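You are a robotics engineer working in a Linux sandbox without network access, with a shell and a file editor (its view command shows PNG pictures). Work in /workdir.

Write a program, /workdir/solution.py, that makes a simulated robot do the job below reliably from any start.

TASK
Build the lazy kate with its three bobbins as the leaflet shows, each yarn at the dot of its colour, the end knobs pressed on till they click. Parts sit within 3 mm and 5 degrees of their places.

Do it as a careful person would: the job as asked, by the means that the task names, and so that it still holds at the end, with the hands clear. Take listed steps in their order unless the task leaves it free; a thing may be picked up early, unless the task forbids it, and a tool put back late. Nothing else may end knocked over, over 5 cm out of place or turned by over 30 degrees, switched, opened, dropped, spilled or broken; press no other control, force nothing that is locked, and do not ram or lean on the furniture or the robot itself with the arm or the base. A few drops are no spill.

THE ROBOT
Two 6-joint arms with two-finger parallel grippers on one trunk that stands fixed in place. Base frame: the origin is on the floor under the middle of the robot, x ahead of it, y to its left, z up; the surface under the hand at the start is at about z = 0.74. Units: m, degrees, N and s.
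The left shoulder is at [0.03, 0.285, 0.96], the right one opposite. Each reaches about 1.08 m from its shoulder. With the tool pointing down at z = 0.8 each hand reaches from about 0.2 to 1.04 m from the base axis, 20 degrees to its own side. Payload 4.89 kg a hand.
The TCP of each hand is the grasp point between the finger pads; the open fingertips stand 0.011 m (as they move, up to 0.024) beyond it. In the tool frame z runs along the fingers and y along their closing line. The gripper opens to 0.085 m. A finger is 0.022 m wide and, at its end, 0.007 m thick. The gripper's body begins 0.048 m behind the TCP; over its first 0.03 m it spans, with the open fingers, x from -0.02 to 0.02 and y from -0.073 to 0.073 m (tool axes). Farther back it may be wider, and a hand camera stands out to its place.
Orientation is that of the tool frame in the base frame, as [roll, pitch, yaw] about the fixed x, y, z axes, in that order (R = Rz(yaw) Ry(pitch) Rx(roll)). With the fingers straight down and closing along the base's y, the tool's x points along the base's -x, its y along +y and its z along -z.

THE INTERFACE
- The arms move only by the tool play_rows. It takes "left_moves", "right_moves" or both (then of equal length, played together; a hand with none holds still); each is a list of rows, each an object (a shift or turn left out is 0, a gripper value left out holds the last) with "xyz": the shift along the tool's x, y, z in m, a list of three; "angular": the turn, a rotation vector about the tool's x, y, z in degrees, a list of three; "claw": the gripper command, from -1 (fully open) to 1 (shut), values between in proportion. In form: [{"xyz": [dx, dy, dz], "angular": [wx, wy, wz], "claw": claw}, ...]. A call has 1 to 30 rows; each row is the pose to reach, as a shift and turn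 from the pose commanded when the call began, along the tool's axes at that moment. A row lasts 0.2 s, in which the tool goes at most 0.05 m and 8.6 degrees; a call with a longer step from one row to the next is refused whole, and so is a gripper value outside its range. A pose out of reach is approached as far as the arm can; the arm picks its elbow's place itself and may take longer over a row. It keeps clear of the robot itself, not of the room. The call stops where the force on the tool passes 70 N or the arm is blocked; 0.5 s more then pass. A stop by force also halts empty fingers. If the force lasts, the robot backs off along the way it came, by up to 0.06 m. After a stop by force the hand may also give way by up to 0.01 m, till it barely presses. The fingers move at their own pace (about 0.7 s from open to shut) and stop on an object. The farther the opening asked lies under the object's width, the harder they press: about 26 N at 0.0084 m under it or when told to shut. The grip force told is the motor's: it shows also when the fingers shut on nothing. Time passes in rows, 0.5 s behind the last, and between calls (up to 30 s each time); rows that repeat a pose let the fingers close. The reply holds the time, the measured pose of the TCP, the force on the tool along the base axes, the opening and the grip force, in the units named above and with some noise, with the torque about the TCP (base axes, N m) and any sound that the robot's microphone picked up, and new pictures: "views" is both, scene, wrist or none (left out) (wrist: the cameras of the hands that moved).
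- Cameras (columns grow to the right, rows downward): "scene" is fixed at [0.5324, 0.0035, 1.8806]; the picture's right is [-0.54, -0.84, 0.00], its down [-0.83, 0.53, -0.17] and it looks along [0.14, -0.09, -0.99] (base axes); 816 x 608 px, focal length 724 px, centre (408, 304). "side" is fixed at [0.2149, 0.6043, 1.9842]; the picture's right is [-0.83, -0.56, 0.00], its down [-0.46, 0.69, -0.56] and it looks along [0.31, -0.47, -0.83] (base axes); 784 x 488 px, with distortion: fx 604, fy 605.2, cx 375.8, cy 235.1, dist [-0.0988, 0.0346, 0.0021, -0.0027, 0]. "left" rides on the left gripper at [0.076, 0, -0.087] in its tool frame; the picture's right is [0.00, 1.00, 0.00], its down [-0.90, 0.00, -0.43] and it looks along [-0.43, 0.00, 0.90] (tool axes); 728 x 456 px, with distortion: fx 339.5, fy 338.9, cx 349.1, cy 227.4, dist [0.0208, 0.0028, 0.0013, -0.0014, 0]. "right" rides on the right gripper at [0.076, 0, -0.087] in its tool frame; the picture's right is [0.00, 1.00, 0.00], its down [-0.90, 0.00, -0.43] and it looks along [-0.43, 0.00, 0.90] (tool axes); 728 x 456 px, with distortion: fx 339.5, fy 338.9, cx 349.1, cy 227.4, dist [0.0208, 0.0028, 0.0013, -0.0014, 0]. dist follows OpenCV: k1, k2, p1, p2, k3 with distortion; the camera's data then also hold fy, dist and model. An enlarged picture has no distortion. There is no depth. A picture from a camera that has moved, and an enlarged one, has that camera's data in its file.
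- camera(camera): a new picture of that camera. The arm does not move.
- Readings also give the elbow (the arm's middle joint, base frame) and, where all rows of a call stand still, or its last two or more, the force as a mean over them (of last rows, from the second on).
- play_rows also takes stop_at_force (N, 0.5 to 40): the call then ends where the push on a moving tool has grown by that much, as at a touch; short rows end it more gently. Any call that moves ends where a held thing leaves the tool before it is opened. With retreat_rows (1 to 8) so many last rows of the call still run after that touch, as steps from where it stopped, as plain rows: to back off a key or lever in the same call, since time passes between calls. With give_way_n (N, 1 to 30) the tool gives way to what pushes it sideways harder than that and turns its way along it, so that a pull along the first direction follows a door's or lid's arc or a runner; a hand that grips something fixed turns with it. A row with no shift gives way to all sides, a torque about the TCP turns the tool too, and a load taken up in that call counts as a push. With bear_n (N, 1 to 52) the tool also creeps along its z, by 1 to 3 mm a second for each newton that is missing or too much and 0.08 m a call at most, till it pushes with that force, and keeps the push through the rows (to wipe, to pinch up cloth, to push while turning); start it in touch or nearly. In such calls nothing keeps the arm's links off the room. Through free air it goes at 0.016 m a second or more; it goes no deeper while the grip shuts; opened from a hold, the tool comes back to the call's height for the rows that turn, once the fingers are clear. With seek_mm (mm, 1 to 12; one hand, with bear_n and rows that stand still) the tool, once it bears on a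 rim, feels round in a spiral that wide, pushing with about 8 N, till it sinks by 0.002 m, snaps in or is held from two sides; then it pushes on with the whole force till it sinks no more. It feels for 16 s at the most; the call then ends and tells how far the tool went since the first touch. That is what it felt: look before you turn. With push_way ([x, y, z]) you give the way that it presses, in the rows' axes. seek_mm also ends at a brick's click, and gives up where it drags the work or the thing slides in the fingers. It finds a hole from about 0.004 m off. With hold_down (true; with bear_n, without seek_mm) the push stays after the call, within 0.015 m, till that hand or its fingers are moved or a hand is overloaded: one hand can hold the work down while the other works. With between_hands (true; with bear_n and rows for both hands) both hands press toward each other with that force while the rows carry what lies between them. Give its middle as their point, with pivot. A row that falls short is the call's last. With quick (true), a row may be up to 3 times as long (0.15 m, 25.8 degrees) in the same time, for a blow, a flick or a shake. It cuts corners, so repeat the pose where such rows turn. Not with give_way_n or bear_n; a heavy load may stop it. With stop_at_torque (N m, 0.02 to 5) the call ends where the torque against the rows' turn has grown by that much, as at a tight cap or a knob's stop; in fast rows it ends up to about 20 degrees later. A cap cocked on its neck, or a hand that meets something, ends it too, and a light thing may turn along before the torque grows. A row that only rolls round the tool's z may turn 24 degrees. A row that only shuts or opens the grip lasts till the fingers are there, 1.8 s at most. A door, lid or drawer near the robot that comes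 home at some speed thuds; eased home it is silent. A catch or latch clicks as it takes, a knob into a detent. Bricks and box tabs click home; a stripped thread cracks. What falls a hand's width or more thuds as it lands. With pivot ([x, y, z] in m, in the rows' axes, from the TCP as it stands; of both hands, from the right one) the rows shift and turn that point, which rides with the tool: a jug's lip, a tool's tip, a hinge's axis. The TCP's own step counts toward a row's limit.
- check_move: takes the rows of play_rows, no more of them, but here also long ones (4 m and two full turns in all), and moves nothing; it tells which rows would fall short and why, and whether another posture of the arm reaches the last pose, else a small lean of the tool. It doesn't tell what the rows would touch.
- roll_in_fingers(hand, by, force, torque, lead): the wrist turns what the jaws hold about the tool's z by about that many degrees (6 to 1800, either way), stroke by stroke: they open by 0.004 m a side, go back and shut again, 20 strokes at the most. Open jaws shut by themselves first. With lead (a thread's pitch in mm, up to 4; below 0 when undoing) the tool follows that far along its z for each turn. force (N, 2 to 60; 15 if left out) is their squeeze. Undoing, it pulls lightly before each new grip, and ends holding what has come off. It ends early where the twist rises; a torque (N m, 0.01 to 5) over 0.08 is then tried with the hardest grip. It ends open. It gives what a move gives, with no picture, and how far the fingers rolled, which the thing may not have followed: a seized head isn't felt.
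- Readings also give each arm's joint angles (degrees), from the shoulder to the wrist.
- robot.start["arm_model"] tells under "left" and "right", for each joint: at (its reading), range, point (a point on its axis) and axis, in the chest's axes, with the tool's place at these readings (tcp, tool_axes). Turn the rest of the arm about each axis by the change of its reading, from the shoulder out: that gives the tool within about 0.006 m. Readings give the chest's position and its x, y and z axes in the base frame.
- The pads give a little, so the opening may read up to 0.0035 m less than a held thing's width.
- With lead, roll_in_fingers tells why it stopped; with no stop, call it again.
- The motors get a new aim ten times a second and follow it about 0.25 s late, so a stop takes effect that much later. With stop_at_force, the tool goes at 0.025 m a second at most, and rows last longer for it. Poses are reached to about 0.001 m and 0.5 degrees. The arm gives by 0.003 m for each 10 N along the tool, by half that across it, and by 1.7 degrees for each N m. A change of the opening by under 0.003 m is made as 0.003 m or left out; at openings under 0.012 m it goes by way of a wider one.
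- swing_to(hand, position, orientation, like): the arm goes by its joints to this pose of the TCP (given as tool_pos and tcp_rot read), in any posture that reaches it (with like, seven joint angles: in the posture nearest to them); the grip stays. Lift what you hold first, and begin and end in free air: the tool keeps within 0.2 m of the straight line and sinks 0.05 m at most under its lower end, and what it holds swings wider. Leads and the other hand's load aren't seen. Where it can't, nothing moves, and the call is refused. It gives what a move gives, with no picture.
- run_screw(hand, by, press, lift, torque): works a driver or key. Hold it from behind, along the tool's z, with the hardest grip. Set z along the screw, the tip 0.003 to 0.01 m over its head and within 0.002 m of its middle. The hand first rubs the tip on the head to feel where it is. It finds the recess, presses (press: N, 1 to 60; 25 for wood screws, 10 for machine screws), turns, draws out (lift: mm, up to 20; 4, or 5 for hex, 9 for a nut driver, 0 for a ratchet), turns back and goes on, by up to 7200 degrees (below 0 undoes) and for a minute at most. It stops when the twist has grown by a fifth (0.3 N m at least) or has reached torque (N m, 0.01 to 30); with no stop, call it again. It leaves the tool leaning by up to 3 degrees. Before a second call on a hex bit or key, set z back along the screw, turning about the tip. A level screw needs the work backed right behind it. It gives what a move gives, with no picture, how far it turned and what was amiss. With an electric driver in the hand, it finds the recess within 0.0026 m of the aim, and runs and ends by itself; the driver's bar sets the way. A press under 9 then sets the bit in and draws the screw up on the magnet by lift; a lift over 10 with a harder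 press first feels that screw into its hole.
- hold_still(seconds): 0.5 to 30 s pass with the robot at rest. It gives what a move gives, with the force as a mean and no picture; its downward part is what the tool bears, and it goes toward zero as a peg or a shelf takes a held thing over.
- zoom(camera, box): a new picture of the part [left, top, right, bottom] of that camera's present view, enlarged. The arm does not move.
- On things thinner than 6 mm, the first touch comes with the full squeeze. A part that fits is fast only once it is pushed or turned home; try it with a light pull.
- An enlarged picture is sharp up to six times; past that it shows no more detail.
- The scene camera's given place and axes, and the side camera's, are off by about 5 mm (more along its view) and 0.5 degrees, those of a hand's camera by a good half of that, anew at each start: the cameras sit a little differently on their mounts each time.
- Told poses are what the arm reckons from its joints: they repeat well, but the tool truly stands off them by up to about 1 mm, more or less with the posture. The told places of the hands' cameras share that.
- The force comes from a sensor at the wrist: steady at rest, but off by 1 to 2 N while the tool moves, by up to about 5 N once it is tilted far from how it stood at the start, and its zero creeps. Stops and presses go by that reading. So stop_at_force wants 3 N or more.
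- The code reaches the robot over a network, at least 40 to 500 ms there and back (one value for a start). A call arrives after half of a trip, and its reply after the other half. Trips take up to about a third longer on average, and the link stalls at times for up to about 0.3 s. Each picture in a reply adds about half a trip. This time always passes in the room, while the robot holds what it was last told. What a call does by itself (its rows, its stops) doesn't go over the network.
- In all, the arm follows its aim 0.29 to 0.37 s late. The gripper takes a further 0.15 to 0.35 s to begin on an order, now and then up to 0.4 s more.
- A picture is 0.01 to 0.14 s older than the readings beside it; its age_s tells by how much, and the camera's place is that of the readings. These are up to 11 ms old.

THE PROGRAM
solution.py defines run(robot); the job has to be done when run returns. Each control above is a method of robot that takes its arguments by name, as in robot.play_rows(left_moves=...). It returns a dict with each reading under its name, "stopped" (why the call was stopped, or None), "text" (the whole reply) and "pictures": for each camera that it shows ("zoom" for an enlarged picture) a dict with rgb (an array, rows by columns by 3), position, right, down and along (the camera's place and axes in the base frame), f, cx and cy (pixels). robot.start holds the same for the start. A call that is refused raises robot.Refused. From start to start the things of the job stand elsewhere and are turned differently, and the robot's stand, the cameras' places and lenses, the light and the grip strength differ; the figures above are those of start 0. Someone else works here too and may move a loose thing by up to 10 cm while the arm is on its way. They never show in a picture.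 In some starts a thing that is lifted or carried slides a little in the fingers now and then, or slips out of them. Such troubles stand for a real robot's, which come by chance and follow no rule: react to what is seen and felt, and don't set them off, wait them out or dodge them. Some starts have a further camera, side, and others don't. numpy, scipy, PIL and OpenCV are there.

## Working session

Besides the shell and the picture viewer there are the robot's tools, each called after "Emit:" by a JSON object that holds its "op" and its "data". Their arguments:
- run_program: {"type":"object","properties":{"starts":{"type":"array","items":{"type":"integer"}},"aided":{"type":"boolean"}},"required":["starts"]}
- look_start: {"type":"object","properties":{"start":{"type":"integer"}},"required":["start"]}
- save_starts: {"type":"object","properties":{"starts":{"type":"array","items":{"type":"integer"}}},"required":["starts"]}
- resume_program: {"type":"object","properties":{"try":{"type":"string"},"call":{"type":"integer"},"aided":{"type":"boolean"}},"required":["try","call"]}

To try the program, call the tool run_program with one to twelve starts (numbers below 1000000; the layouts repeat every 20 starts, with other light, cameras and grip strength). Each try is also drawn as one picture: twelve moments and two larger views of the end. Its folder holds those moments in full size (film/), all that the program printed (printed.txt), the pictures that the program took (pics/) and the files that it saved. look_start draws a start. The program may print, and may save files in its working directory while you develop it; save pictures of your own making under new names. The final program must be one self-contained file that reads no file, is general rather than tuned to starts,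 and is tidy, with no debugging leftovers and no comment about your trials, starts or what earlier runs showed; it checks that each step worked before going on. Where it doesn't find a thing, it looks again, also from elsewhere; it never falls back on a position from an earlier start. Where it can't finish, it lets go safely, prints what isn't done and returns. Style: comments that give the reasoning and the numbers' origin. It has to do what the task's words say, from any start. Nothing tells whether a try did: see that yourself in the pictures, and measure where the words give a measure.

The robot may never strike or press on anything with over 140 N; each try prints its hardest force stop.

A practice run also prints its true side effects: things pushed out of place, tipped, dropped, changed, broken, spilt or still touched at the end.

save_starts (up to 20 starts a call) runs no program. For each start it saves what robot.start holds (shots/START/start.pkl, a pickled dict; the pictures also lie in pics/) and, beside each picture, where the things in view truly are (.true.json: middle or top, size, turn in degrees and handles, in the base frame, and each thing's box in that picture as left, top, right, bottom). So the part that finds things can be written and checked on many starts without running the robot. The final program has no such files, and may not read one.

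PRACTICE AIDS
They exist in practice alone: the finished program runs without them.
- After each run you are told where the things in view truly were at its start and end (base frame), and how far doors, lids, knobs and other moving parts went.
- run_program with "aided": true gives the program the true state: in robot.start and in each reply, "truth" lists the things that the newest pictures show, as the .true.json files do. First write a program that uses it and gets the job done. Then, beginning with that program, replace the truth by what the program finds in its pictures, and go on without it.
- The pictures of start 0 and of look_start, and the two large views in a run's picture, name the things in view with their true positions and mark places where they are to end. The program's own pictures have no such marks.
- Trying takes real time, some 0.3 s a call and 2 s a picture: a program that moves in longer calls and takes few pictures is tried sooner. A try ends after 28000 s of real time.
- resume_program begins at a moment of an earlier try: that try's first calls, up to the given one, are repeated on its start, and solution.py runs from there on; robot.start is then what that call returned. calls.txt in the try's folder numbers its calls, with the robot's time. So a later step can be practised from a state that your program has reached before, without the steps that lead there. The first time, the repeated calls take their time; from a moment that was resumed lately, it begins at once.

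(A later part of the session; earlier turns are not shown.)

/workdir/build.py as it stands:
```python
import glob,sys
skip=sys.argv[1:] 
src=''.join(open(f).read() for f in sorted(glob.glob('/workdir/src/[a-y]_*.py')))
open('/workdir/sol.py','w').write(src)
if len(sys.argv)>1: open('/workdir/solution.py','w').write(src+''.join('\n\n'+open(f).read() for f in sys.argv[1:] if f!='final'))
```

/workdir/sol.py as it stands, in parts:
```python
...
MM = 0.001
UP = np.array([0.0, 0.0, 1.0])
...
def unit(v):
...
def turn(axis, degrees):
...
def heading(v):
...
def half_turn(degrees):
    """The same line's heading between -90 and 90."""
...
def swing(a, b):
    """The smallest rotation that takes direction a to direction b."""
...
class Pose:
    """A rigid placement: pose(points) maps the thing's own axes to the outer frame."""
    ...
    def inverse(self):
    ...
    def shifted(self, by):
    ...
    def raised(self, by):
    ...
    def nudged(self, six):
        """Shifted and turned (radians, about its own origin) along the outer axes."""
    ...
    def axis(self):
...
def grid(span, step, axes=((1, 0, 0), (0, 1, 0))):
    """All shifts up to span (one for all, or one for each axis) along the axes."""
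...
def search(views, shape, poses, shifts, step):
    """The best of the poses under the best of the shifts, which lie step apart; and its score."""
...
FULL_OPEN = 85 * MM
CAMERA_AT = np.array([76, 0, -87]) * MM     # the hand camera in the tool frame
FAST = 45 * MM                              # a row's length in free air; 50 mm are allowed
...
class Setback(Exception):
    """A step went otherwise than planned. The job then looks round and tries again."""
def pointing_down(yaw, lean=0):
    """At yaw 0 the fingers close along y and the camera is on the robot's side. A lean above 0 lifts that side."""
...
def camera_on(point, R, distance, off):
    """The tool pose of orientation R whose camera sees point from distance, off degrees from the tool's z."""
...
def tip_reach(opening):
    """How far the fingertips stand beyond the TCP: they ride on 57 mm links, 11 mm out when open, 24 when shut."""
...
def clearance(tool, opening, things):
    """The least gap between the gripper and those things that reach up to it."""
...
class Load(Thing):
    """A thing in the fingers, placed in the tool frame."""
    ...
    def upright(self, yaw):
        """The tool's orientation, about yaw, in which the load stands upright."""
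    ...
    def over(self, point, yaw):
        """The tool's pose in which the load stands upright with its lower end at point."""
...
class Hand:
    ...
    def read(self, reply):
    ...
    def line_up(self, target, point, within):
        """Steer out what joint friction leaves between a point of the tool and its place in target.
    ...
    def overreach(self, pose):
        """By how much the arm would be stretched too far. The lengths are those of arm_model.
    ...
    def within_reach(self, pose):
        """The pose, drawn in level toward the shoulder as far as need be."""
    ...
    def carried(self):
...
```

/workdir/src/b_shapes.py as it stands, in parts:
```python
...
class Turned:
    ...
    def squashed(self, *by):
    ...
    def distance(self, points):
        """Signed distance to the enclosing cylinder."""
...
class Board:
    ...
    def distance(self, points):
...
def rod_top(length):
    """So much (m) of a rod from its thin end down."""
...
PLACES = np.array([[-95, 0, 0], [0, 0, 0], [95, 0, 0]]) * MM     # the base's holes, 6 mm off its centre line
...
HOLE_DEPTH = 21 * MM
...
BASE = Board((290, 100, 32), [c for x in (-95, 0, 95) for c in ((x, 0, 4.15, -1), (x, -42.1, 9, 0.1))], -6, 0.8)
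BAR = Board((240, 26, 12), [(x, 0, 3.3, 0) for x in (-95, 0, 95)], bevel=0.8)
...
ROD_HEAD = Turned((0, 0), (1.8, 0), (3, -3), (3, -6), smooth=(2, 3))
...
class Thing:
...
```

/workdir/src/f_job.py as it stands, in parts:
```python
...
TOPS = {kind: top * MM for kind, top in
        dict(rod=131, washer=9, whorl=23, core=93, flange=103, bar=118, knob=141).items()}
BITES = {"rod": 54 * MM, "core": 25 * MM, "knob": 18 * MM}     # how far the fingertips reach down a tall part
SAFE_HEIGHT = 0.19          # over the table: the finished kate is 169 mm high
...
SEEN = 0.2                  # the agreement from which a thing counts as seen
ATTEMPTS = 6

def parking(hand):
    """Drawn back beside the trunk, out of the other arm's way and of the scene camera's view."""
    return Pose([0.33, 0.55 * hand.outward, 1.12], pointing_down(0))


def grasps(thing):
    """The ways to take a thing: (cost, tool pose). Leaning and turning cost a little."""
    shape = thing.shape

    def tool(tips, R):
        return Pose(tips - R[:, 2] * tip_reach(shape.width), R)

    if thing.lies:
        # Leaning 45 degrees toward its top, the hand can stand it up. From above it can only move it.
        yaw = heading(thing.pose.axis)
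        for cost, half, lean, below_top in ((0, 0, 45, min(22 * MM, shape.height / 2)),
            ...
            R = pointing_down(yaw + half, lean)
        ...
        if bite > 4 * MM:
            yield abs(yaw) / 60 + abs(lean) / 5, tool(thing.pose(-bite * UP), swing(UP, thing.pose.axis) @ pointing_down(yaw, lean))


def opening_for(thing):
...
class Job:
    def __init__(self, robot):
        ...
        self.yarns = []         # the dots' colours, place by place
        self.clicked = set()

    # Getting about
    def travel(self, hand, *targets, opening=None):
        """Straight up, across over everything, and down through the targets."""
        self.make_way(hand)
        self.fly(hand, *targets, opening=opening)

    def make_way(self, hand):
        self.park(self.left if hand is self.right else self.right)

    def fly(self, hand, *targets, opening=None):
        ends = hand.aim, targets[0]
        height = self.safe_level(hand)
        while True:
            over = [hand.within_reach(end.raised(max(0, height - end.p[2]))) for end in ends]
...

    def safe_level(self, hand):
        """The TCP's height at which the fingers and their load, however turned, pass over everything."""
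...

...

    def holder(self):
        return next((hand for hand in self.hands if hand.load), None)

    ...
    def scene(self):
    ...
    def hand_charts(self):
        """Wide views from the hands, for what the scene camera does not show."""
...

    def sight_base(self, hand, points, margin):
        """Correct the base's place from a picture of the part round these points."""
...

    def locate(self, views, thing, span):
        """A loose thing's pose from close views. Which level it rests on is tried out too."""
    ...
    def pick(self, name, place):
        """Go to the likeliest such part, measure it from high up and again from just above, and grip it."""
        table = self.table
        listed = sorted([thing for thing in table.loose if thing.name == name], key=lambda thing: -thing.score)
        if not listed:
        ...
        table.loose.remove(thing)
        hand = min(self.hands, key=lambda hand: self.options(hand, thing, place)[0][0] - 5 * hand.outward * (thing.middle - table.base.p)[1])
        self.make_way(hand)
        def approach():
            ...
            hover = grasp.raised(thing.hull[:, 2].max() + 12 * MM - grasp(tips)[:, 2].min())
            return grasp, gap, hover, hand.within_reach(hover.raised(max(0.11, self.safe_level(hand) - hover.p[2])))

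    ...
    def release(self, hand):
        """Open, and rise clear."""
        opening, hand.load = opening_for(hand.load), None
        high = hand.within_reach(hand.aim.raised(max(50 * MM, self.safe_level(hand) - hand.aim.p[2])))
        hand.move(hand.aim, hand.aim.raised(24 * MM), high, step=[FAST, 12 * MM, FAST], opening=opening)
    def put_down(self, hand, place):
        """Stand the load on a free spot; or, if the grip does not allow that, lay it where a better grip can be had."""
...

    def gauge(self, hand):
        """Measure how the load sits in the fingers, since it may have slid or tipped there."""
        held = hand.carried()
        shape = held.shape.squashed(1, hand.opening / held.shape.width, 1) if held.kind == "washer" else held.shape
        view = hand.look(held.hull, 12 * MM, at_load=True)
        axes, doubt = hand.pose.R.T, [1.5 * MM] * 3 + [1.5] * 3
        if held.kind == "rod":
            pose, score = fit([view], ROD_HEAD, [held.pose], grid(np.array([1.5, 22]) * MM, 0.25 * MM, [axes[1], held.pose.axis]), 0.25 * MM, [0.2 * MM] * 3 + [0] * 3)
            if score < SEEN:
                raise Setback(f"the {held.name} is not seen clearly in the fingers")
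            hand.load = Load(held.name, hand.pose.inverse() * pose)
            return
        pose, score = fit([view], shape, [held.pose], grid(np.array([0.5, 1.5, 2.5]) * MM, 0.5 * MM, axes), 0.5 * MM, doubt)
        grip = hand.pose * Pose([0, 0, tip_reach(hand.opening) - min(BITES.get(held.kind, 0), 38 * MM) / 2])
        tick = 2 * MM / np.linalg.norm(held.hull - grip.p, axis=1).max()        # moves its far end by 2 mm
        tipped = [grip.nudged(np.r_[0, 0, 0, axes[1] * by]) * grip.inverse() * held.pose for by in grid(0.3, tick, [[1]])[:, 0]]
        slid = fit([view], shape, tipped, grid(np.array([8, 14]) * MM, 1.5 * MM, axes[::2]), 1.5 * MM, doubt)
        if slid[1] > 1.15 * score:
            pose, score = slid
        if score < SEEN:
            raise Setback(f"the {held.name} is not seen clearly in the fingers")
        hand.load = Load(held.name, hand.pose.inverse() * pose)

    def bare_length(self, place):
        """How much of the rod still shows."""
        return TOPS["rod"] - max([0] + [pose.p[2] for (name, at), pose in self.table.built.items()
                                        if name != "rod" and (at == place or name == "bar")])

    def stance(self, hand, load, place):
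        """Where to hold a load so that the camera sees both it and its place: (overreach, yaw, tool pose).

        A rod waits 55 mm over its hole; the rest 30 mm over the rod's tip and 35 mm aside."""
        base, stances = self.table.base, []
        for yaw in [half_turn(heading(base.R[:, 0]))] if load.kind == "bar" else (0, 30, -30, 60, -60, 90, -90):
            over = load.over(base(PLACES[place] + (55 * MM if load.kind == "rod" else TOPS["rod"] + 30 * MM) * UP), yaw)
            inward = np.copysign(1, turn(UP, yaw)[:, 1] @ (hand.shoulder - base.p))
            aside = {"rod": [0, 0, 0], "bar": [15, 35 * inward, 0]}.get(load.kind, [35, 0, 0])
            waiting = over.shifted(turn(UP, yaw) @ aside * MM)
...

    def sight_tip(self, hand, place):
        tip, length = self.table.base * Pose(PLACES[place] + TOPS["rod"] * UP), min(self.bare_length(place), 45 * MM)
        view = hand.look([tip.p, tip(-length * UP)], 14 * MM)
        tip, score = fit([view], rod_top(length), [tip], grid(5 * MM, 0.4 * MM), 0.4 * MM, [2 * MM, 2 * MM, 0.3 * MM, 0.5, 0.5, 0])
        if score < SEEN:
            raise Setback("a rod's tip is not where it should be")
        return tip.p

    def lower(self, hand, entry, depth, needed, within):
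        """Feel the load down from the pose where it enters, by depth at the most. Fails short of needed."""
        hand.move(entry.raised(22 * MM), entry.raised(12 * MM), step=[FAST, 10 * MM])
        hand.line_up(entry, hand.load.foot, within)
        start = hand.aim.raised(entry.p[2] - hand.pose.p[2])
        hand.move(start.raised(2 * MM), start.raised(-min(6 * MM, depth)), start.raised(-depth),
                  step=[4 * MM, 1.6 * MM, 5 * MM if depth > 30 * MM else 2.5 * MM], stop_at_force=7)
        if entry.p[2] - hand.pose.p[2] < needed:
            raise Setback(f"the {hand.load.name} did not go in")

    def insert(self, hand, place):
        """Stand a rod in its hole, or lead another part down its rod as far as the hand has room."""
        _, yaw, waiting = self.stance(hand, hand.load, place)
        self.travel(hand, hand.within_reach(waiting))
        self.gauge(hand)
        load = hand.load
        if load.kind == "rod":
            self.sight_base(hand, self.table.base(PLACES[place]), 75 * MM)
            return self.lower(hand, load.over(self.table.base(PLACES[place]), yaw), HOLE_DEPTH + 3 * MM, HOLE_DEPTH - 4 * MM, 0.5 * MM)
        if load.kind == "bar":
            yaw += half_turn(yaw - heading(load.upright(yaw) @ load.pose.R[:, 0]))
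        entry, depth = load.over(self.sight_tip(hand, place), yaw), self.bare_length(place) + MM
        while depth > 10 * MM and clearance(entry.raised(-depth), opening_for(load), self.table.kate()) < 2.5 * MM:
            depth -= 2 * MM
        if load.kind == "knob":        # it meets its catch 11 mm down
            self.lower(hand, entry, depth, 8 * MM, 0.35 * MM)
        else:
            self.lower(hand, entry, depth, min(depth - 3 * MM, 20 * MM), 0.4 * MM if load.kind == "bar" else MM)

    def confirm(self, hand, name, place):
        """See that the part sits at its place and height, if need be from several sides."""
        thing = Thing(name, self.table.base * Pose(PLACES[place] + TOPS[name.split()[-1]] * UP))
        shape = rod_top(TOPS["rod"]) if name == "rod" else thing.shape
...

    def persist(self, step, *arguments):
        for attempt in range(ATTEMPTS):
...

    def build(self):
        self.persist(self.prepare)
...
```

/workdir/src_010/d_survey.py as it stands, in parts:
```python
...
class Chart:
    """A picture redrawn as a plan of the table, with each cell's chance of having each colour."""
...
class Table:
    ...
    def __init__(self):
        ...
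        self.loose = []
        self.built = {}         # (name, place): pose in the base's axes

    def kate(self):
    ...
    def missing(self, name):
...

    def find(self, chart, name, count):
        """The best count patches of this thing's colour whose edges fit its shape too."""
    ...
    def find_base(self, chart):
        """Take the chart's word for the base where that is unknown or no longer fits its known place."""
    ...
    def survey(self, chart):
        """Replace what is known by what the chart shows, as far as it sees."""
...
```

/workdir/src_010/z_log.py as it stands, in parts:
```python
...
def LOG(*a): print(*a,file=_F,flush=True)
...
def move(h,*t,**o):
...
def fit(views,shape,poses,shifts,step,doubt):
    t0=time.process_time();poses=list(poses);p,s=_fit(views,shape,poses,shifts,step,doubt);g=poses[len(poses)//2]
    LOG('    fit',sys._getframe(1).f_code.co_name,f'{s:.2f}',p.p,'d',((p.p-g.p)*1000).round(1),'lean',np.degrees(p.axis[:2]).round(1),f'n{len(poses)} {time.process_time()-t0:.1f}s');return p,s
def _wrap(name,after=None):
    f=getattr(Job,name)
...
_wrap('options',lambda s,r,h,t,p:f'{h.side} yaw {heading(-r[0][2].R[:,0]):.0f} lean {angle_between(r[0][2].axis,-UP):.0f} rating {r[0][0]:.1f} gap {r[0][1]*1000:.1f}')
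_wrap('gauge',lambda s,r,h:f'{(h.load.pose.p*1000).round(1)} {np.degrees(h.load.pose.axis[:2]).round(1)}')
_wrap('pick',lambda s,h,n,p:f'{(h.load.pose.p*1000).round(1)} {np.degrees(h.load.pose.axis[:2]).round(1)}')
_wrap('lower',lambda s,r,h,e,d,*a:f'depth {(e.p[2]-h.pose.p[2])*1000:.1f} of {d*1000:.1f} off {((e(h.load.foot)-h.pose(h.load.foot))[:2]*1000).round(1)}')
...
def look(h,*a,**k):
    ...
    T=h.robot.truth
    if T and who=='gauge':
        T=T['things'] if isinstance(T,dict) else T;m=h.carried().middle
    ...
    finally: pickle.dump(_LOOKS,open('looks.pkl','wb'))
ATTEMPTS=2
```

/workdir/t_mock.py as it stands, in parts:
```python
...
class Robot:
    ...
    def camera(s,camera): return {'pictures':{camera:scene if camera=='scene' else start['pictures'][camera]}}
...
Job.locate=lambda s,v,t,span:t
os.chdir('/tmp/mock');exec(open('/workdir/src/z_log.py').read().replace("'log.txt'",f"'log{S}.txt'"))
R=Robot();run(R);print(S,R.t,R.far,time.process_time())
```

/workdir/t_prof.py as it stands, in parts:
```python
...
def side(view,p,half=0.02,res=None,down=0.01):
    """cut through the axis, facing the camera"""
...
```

```bash
cd /workdir && python - <<'E'
def sub(f,a,b):
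    s=open(f).read();assert s.count(a)==1,(f,a,s.count(a));open(f,'w').write(s.replace(a,b))
def cut(f,a,b,new):
    s=open(f).read();i=s.index(a);j=s.index(b,i) if b else len(s);open(f,'w').write(s[:i]+new+s[j:])
J='src/f_job.py';D='src/d_survey.py'
sub(J,'BITES = {"rod": 54 * MM,','BITES = {"rod": 52 * MM,')
sub(J,'ATTEMPTS = 6','ATTEMPTS = 8')
sub(J,'''            yield abs(yaw) / 60 + abs(lean) / 5, tool(thing.pose(-bite * UP), swing(UP, thing.pose.axis) @ pointing_down(yaw, lean))
''','''            R = swing(UP, thing.pose.axis) @ pointing_down(yaw, lean)
            # The bar is taken 36 mm off its middle, which brings an end hole under the hand's camera.
            aside = turn(UP, yaw)[:, 0] * -36 * MM * (shape is BAR)
            yield abs(yaw) / 60 + abs(lean) / 5, tool(thing.pose(-bite * UP) + swing(UP, thing.pose.axis) @ aside, R)
''')
sub(J,'''        self.make_way(hand)
        self.fly(hand, *targets, opening=opening)

    def make_way(self, hand):
        self.park(self.left if hand is self.right else self.right)
''','''        self.park(self.other(hand))
        self.fly(hand, *targets, opening=opening)

    def other(self, hand):
        return self.left if hand is self.right else self.right
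''')
sub(J,"        self.make_way(hand)\n","        self.park(self.other(hand))\n")
sub(J,"        height = self.safe_level(hand)\n","        height = max(self.safe_level(hand, end) for end in ends)\n")
cut(J,"    def safe_level","    def holder",'''    def safe_level(self, hand, tool):
        """The TCP's height at which the fingers and their load, turned like tool, pass over everything."""
        lowest = (hand.load.hull @ tool.R[2]).min() if hand.load else 0
        return self.table.level + SAFE_HEIGHT + max(tip_reach(0), 10 * MM - lowest)

    def park(self, hand):
        if np.linalg.norm(hand.pose.p - parking(hand).p) > 30 * MM:
            self.fly(hand, parking(hand))

''')
sub(J,'''    """Drawn back beside the trunk, out of the other arm's way and of the scene camera's view."""
    return Pose([0.33, 0.55 * hand.outward, 1.12], pointing_down(0))''','''    """Out of the other arm's way and of the scene camera's view of the base. A load stays over the table."""
    if hand.load:
        return Pose([0.62, 0.45 * hand.outward, 1.08], hand.aim.R)
    return Pose([0.33, 0.55 * hand.outward, 1.12], pointing_down(0))''')
sub(J,"self.safe_level(hand) - hover.p[2]","self.safe_level(hand, hover) - hover.p[2]")
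sub(J,"self.safe_level(hand) - hand.aim.p[2]","self.safe_level(hand, hand.aim) - hand.aim.p[2]")
cut(J,"    def sight_base","    def locate",'''    def sight_base(self, hand, point, margin):
        """Correct the base's place from a picture of the part round this point."""
        base, *built = self.table.kate()
        view = hand.look(point, margin)
        view.blockers += [(thing.shape, thing.pose) for thing in built]
        poses = [base.pose.nudged(np.radians([0, 0, 0, 0, 0, by])) for by in (0, -2, 2)]
        pose, score = fit([view], BASE, poses, grid(12 * MM, 1.2 * MM), 1.2 * MM, [3 * MM, 3 * MM, 0, 0, 0, 2])
        if score < SEEN:
            raise Setback("the base is not where it was")
        self.table.base = pose

    def look_round(self, attempt):
        """After a setback nothing is taken to be where it was. If setbacks go on, the hands look too."""
        table, holder, base = self.table, self.holder(), self.table.base
        chart = Chart(self.scene())
        table.find_base(chart)
        if not holder:
            for chart in itertools.chain([chart], self.hand_charts() if attempt % 3 == 0 else []):
                table.survey(chart)
        if table.base is not base or attempt % 3 == 2:
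            hand, yaw = holder or self.nearest(table.base.p), half_turn(heading(table.base.R[:, 1]))
            self.travel(hand, hand.within_reach(camera_on(table.base.p, pointing_down(yaw), 0.45, 8)))
            self.sight_base(hand, table.base.p, 0.16)

    def nearest(self, point):
        return min(self.hands, key=lambda hand: np.linalg.norm(hand.pose.p - point))

''')
cut(J,"        table = self.table\n        listed","        hand = min(self.hands, key=lambda hand: self.options",'''        table, thing = self.table, self.table.visit(name)
        if thing is None:
            raise Setback(f"no {name} is to be seen")
''')
sub(D,'''        self.built = {} ''','''        self.visited = []       # the loose things that a hand has gone to
        self.built = {} ''')
sub(D,'''    def find(self, chart, name, count):''','''    def visit(self, name):
        """Take the likeliest such part off the list. Places where a hand has been before come last."""
        def rank(thing):
            return sum(old.name == name and old.distance(thing.middle) < 5 * MM for old in self.visited), -thing.score

        thing = min([thing for thing in self.loose if thing.name == name], key=rank, default=None)
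        if thing:
            self.loose.remove(thing)
            self.visited.append(thing)
        return thing

    def find(self, chart, name, count):''')
cut(J,"    def gauge","    def bare_length",'''    def gauge(self, hand):
        """Measure how the load sits in the fingers, since it may have slid or tipped between the pads."""
        held, closing = hand.carried(), hand.pose.R[:, 1]
        shape = held.shape.squashed(1, hand.opening / held.shape.width, 1) if held.kind == "washer" else held.shape
        view = hand.look(held.hull, 18 * MM, at_load=True)
        # A shift along the line of sight changes the picture least, and so is tried in five times longer steps.
        sight = unit(held.middle - view.camera.p)
        ways = [np.cross(sight, closing), closing, 5 * sight]

        def fitted(pose, spans, odds):
            pose, score = fit([view], shape, [pose], grid(np.array(spans) * MM, 0.4 * MM, ways), 0.4 * MM, [1.5 * MM] * 3 + [1.5] * 3)
            return pose, score * odds

        slid = fitted(held.pose, [15, 1.2, 2.8], 0.9)
        fits = [fitted(held.pose, [2, 1.6, 0], 1), slid]
        middle = Pose(slid[0](held.shape.middle))
        for ticks in (-4, -3, -2, -1, 1, 2, 3, 4):      # a tick moves its rim by 2 mm
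            by = ticks * min(0.075, 2 * MM / np.linalg.norm(held.shape.half[::2]))
            tipped = middle.nudged(np.r_[0, 0, 0, closing * by]) * middle.inverse() * slid[0]
            tipped, _ = search([view], shape, [tipped], grid(np.array([6, 0, 2]) * MM, 0.8 * MM, ways), 0.8 * MM)
            fits.append(fitted(tipped, [1.2, 0.4, 1.2], 0.86))
        pose, score = max(fits, key=lambda found: found[1])
        if score < SEEN:
            raise Setback(f"the {held.name} is not seen clearly in the fingers")
        hand.load = Load(held.name, hand.pose.inverse() * pose)

    def gauge_rod(self, hand):
        """A polished rod mirrors what is round it, and only its head shows well. That gives the line of
        sight on which the head lies; a touch of the foot can tell the rest."""
        held = hand.carried()
        view = hand.look(held.pose.p, 24 * MM, at_load=True)
        shifts = grid(np.array([1.8, 22]) * MM, 0.25 * MM, [hand.pose.R[:, 1], held.pose.axis])
        pose, score = fit([view], ROD_HEAD, [held.pose], shifts, 0.25 * MM, [0.2 * MM] * 3 + [0] * 3)
        if score > 1.5 * SEEN:
            hand.load = Load("rod", hand.pose.inverse() * pose)

''')
sub(J,'''"bar": [15, 35 * inward, 0]''','''"bar": [20, 48 * inward, 0]''')
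cut(J,"    def sight_tip","    def persist",'''    def sight_tip(self, hand, place):
        """Measure a rod's tip, and take the base to stand right under it."""
        known, length = self.table.base * Pose(PLACES[place] + TOPS["rod"] * UP), min(self.bare_length(place), 45 * MM)
        view = hand.look([known.p, known(-length * UP)], 14 * MM)
        tip, score = fit([view], rod_top(length), [known], grid(5 * MM, 0.4 * MM), 0.4 * MM, [2 * MM, 2 * MM, 0.3 * MM, 0.5, 0.5, 0])
        if score < SEEN:
            raise Setback("a rod's tip is not where it should be")
        self.table.base = self.table.base.shifted((tip.p - known.p) * [1, 1, 0])
        return tip.p

    def lower(self, hand, entry, depth, within):
        """Feel the load down from the pose where it enters, by depth at the most. Returns how far it sank."""
        hand.move(entry.raised(22 * MM), entry.raised(12 * MM), step=[FAST, 10 * MM])
        hand.line_up(entry, hand.load.foot, within)
        start = hand.aim.raised(entry.p[2] - hand.pose.p[2])
        hand.move(start.raised(2 * MM), start.raised(-min(6 * MM, depth)), start.raised(-depth),
                  step=[4 * MM, 1.6 * MM, 5 * MM if depth > 40 * MM else 2.5 * MM], stop_at_force=7)
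        return entry.p[2] - hand.pose.p[2]

    def plant(self, hand, place, yaw, probe):
        """Stand a rod in its hole. Returns whether it went in."""
        self.gauge_rod(hand)
        self.sight_base(hand, self.table.base(PLACES[place]), 75 * MM)
        load, hole = hand.load, self.table.base(PLACES[place]) + turn(UP, yaw)[:, 0] * probe * 3 * MM
        sunk = self.lower(hand, load.over(hole, yaw), HOLE_DEPTH + 17 * MM, 0.6 * MM)
        if sunk < HOLE_DEPTH - 6 * MM:
            # The foot has met the base's top, which shows where on its line of sight the head truly is.
            sight = load.pose.p - CAMERA_AT
            hand.load = Load("rod", load.pose.shifted(sight * np.clip(sunk, -9 * MM, 9 * MM) / (sight @ load.pose.axis)))
        return hand.load is load

    def thread(self, hand, place, yaw, probe):
        """Lead a part down its rod as far as the hand has room. Returns whether it went on."""
        self.gauge(hand)
        load, tip = hand.load, self.sight_tip(hand, place)
        if load.kind == "bar":      # it has to meet all three tips, so the one under the camera sets place and heading
            end = min((0, 2), key=lambda end: self.table.base(PLACES[end]) @ turn(UP, yaw)[:, 0])
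            near = self.sight_tip(hand, end)
            way = unit((tip - near) * [1, 1, 0])
            tip = near + way * PLACES[2, 0]
            yaw += half_turn(heading(way) - heading(load.upright(yaw) @ load.pose.R[:, 0]))
        # How far off its bore still finds the tip, whose flat end has a radius of 1.8 mm.
        play = (1.3 if load.kind in ("bar", "knob") else 3) * MM
        entry, depth = load.over(tip + turn(UP, yaw)[:, 0] * probe * play, yaw), self.bare_length(place) + MM
        while depth > 5 * MM and clearance(entry.raised(-depth), opening_for(load), self.table.kate()) < 2.5 * MM:
            depth -= 2 * MM
        needed = min(depth - 3 * MM, (8 if load.kind == "knob" else 20) * MM)       # a knob meets its catch 11 mm down
        return self.lower(hand, entry, depth, 0.3 * play) > needed

    def insert(self, hand, place):
        """After two misses the aim is varied between the pads, the way in which the camera judges worst."""
        for probe in (0, 0, 1, -1, 2, -2):
            _, yaw, waiting = self.stance(hand, hand.load, place)
            self.travel(hand, hand.within_reach(waiting))
            if (self.plant if hand.load.kind == "rod" else self.thread)(hand, place, yaw, probe):
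                return
        if hand.load.kind != "rod":
            self.put_down(hand, place)
        raise Setback("a part did not go in")

    def confirm(self, hand, name, place, yaws):
        """Whether the part is seen at its place and height: from where the hand is (None), or from a side."""
        thing = Thing(name, self.table.base * Pose(PLACES[place] + TOPS[name.split()[-1]] * UP))
        shape = rod_top(TOPS["rod"]) if name == "rod" else thing.shape
        for yaw in yaws:
            if yaw is not None or name == "bar":
                above = thing.pose.p * [1, 1, 0] + (self.table.level + SAFE_HEIGHT + 75 * MM) * UP
                self.travel(hand, hand.within_reach(Pose(above, pointing_down(yaw or 0))), opening=FULL_OPEN)
            view = hand.look(thing.pose(shape.hull), 12 * MM)
            pose, score = fit([view], shape, [thing.pose], grid(np.array([1.6, 1.6, 4]) * MM, 0.8 * MM, np.eye(3)), 0.8 * MM, [MM, MM, 2 * MM, 1, 1, 1])
            if score > SEEN and np.all(abs(pose.p - thing.pose.p) < np.array([3, 3, 4.5]) * MM):
                self.table.add(thing, place)
                return True
        return False

    def add(self, name, place):
        # A part that was let go or lost over its place may have ended there after all.
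        if self.aimed_at == (name, place) and not self.holder():
            self.aimed_at = None
            if self.confirm(self.nearest(self.table.base.p), name, place, (0, 60)):
                return
        hand = self.holder() or self.pick(name, place)
        for _ in range(2):      # a part that lay on its side is stood up, after being moved if need be
            if hand.load.tilt > 38:
                self.put_down(hand, place)
                hand = self.pick(name, place)
        self.aimed_at = name, place
        self.insert(hand, place)
        self.release(hand)
        if not self.confirm(hand, name, place, (None, 0, 60, -60)):
            raise Setback(f"the {name} is not seen in its place")

    def press(self, place):
        """The pads would slide along a knob before it clicks, so the shut fingertips push on its top."""
        top = self.table.base(PLACES[place] + TOPS["knob"] * UP)
        hand = self.nearest(top)
        for lean in (0, -15, -30):      # leaning back, the arm reaches farther, and pushes with the fingertips' edge
            R = pointing_down(heading(top - hand.shoulder), lean)
            tool = Pose(top - R @ [11 * MM if lean else 0, 0, tip_reach(0)], R)
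            if not hand.overreach(tool.raised(25 * MM)):
                break
        hand.clicks = 0
        self.travel(hand, tool.raised(8 * MM), opening=0)
        for force in (34, 40):      # push fits take 30 N at the most
            # The arm gives 3 mm for each 10 N, so the rows have to lead well past the knob's top.
            hand.move(tool.raised(-35 * MM), step=1.5 * MM, stop_at_force=force)
            hand.move(tool.raised(25 * MM))
            if hand.clicks:
                self.clicked.add(place)
                return

''')
sub(J,"        self.clicked = set()\n","        self.aimed_at = None    # the part last carried toward its place\n        self.clicked = set()    # the places whose knobs were heard to click\n")
sub(D,'''    def visit(self''','''    def add(self, thing, place):
        self.built[thing.name, place] = self.base.inverse() * thing.pose
        self.loose = [other for other in self.loose if self.missing(other.name) and thing.distance(other.middle) > 0]

    def visit(self''')
cut(J,"    def build","zzzz" and None,'''    def parts(self, kind):
        return [(f"{self.yarns[place]} core" if kind == "core" else kind, place) for place in ([1] if kind == "bar" else range(3))]

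    def build(self):
        self.persist(self.prepare)
        for kind in TOPS:
            # A lying part goes last, when the others have left room to stand it up.
            for name, place in sorted(self.parts(kind), key=lambda part: any(thing.lies for thing in self.table.loose if thing.name == part[0])):
                self.persist(self.add, name, place)
                if kind == "knob":
                    self.persist(self.press, place)

    def undone(self):
        if not self.yarns:
            return ["the whole build"]
        return ([f"{name} at the {self.yarns[place]} dot" for kind in TOPS for name, place in self.parts(kind) if (name, place) not in self.table.built]
                + [f"click at the {self.yarns[place]} dot" for place in range(3) if place not in self.clicked])

    def withdraw(self, hand):
        """Set down what the hand still holds, and take it clear."""
        for step in (lambda: hand.load and self.put_down(hand, 1), lambda: self.park(hand)):
            try:
                step()
            except (Setback, self.robot.Refused) as setback:
                print("Setback:", setback)


def run(robot):
    job = Job(robot)
    try:
        job.build()
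    except Setback as setback:
        print("Giving up:", setback)
    for hand in job.hands:
        job.withdraw(hand)
    print("Not done: " + ", ".join(job.undone()) if job.undone() else "The lazy kate is built.")
''')
Z='src/z_log.py'
sub(Z,"_wrap('pick'","_wrap('gauge_rod',lambda s,r,h:f'{(h.load.pose.p*1000).round(1)}')\n_wrap('pick'")
sub(Z,"who=='gauge'","who.startswith('gauge')")
sub(Z,"ATTEMPTS=2","ATTEMPTS=4")
sub(Z,"    LOG('    fit',","    if sys._getframe(1).f_code.co_name!='fitted' or sys._getframe(1).f_locals['odds']>0.88: LOG('    fit',")
sub(Z,"{np.degrees(h.load.pose.axis[:2]).round(1)}')\n_wrap('gauge_rod'","{np.degrees(h.load.pose.axis[:2]).round(1)} yaw {heading(h.load.pose.R[:,0]):.1f}')\n_wrap('gauge_rod'")
E
python build.py src/z_log.py && for s in 1 6 9 11; do python t_mock.py $s 2>&1 | tail -3; done; grep -c FAR /tmp/mock/log{1,6,9,11}.txt
```

```text
  File "<string>", line 1210, in gauge
  File "<string>", line 1200, in fitted
TypeError: cannot unpack non-iterable NoneType object
  File "<string>", line 1210, in gauge
  File "<string>", line 1200, in fitted
TypeError: cannot unpack non-iterable NoneType object
  File "<string>", line 1210, in gauge
  File "<string>", line 1200, in fitted
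TypeError: cannot unpack non-iterable NoneType object
  File "<string>", line 1210, in gauge
  File "<string>", line 1200, in fitted
TypeError: cannot unpack non-iterable NoneType object
/tmp/mock/log1.txt:0
/tmp/mock/log6.txt:0
/tmp/mock/log9.txt:0
/tmp/mock/log11.txt:0
```

```bash
cd /workdir && python - <<'E'
s=open('src/z_log.py').read()
s=s.replace(":.1f}s');return p,s",":.1f}s')\n    return p,s")
open('src/z_log.py','w').write(s)
E
python build.py src/z_log.py && for s in 1 6 9 11; do python t_mock.py $s 2>&1 | tail -3; done; grep -c FAR /tmp/mock/log{1,6,9,11}.txt; grep -h "!!" /tmp/mock/log{1,6,9,11}.txt
```

```text
The lazy kate is built.
1 515.4000000000002 0.8930551711194227 11.669410126
The lazy kate is built.
6 521.2000000000002 0.8988287616637539 13.213531517
The lazy kate is built.
9 523.4000000000001 0.8928989727077667 11.319368673
The lazy kate is built.
11 495.2000000000002 0.8998235716028904 12.326029526
/tmp/mock/log1.txt:0
/tmp/mock/log6.txt:0
/tmp/mock/log9.txt:0
/tmp/mock/log11.txt:0
```

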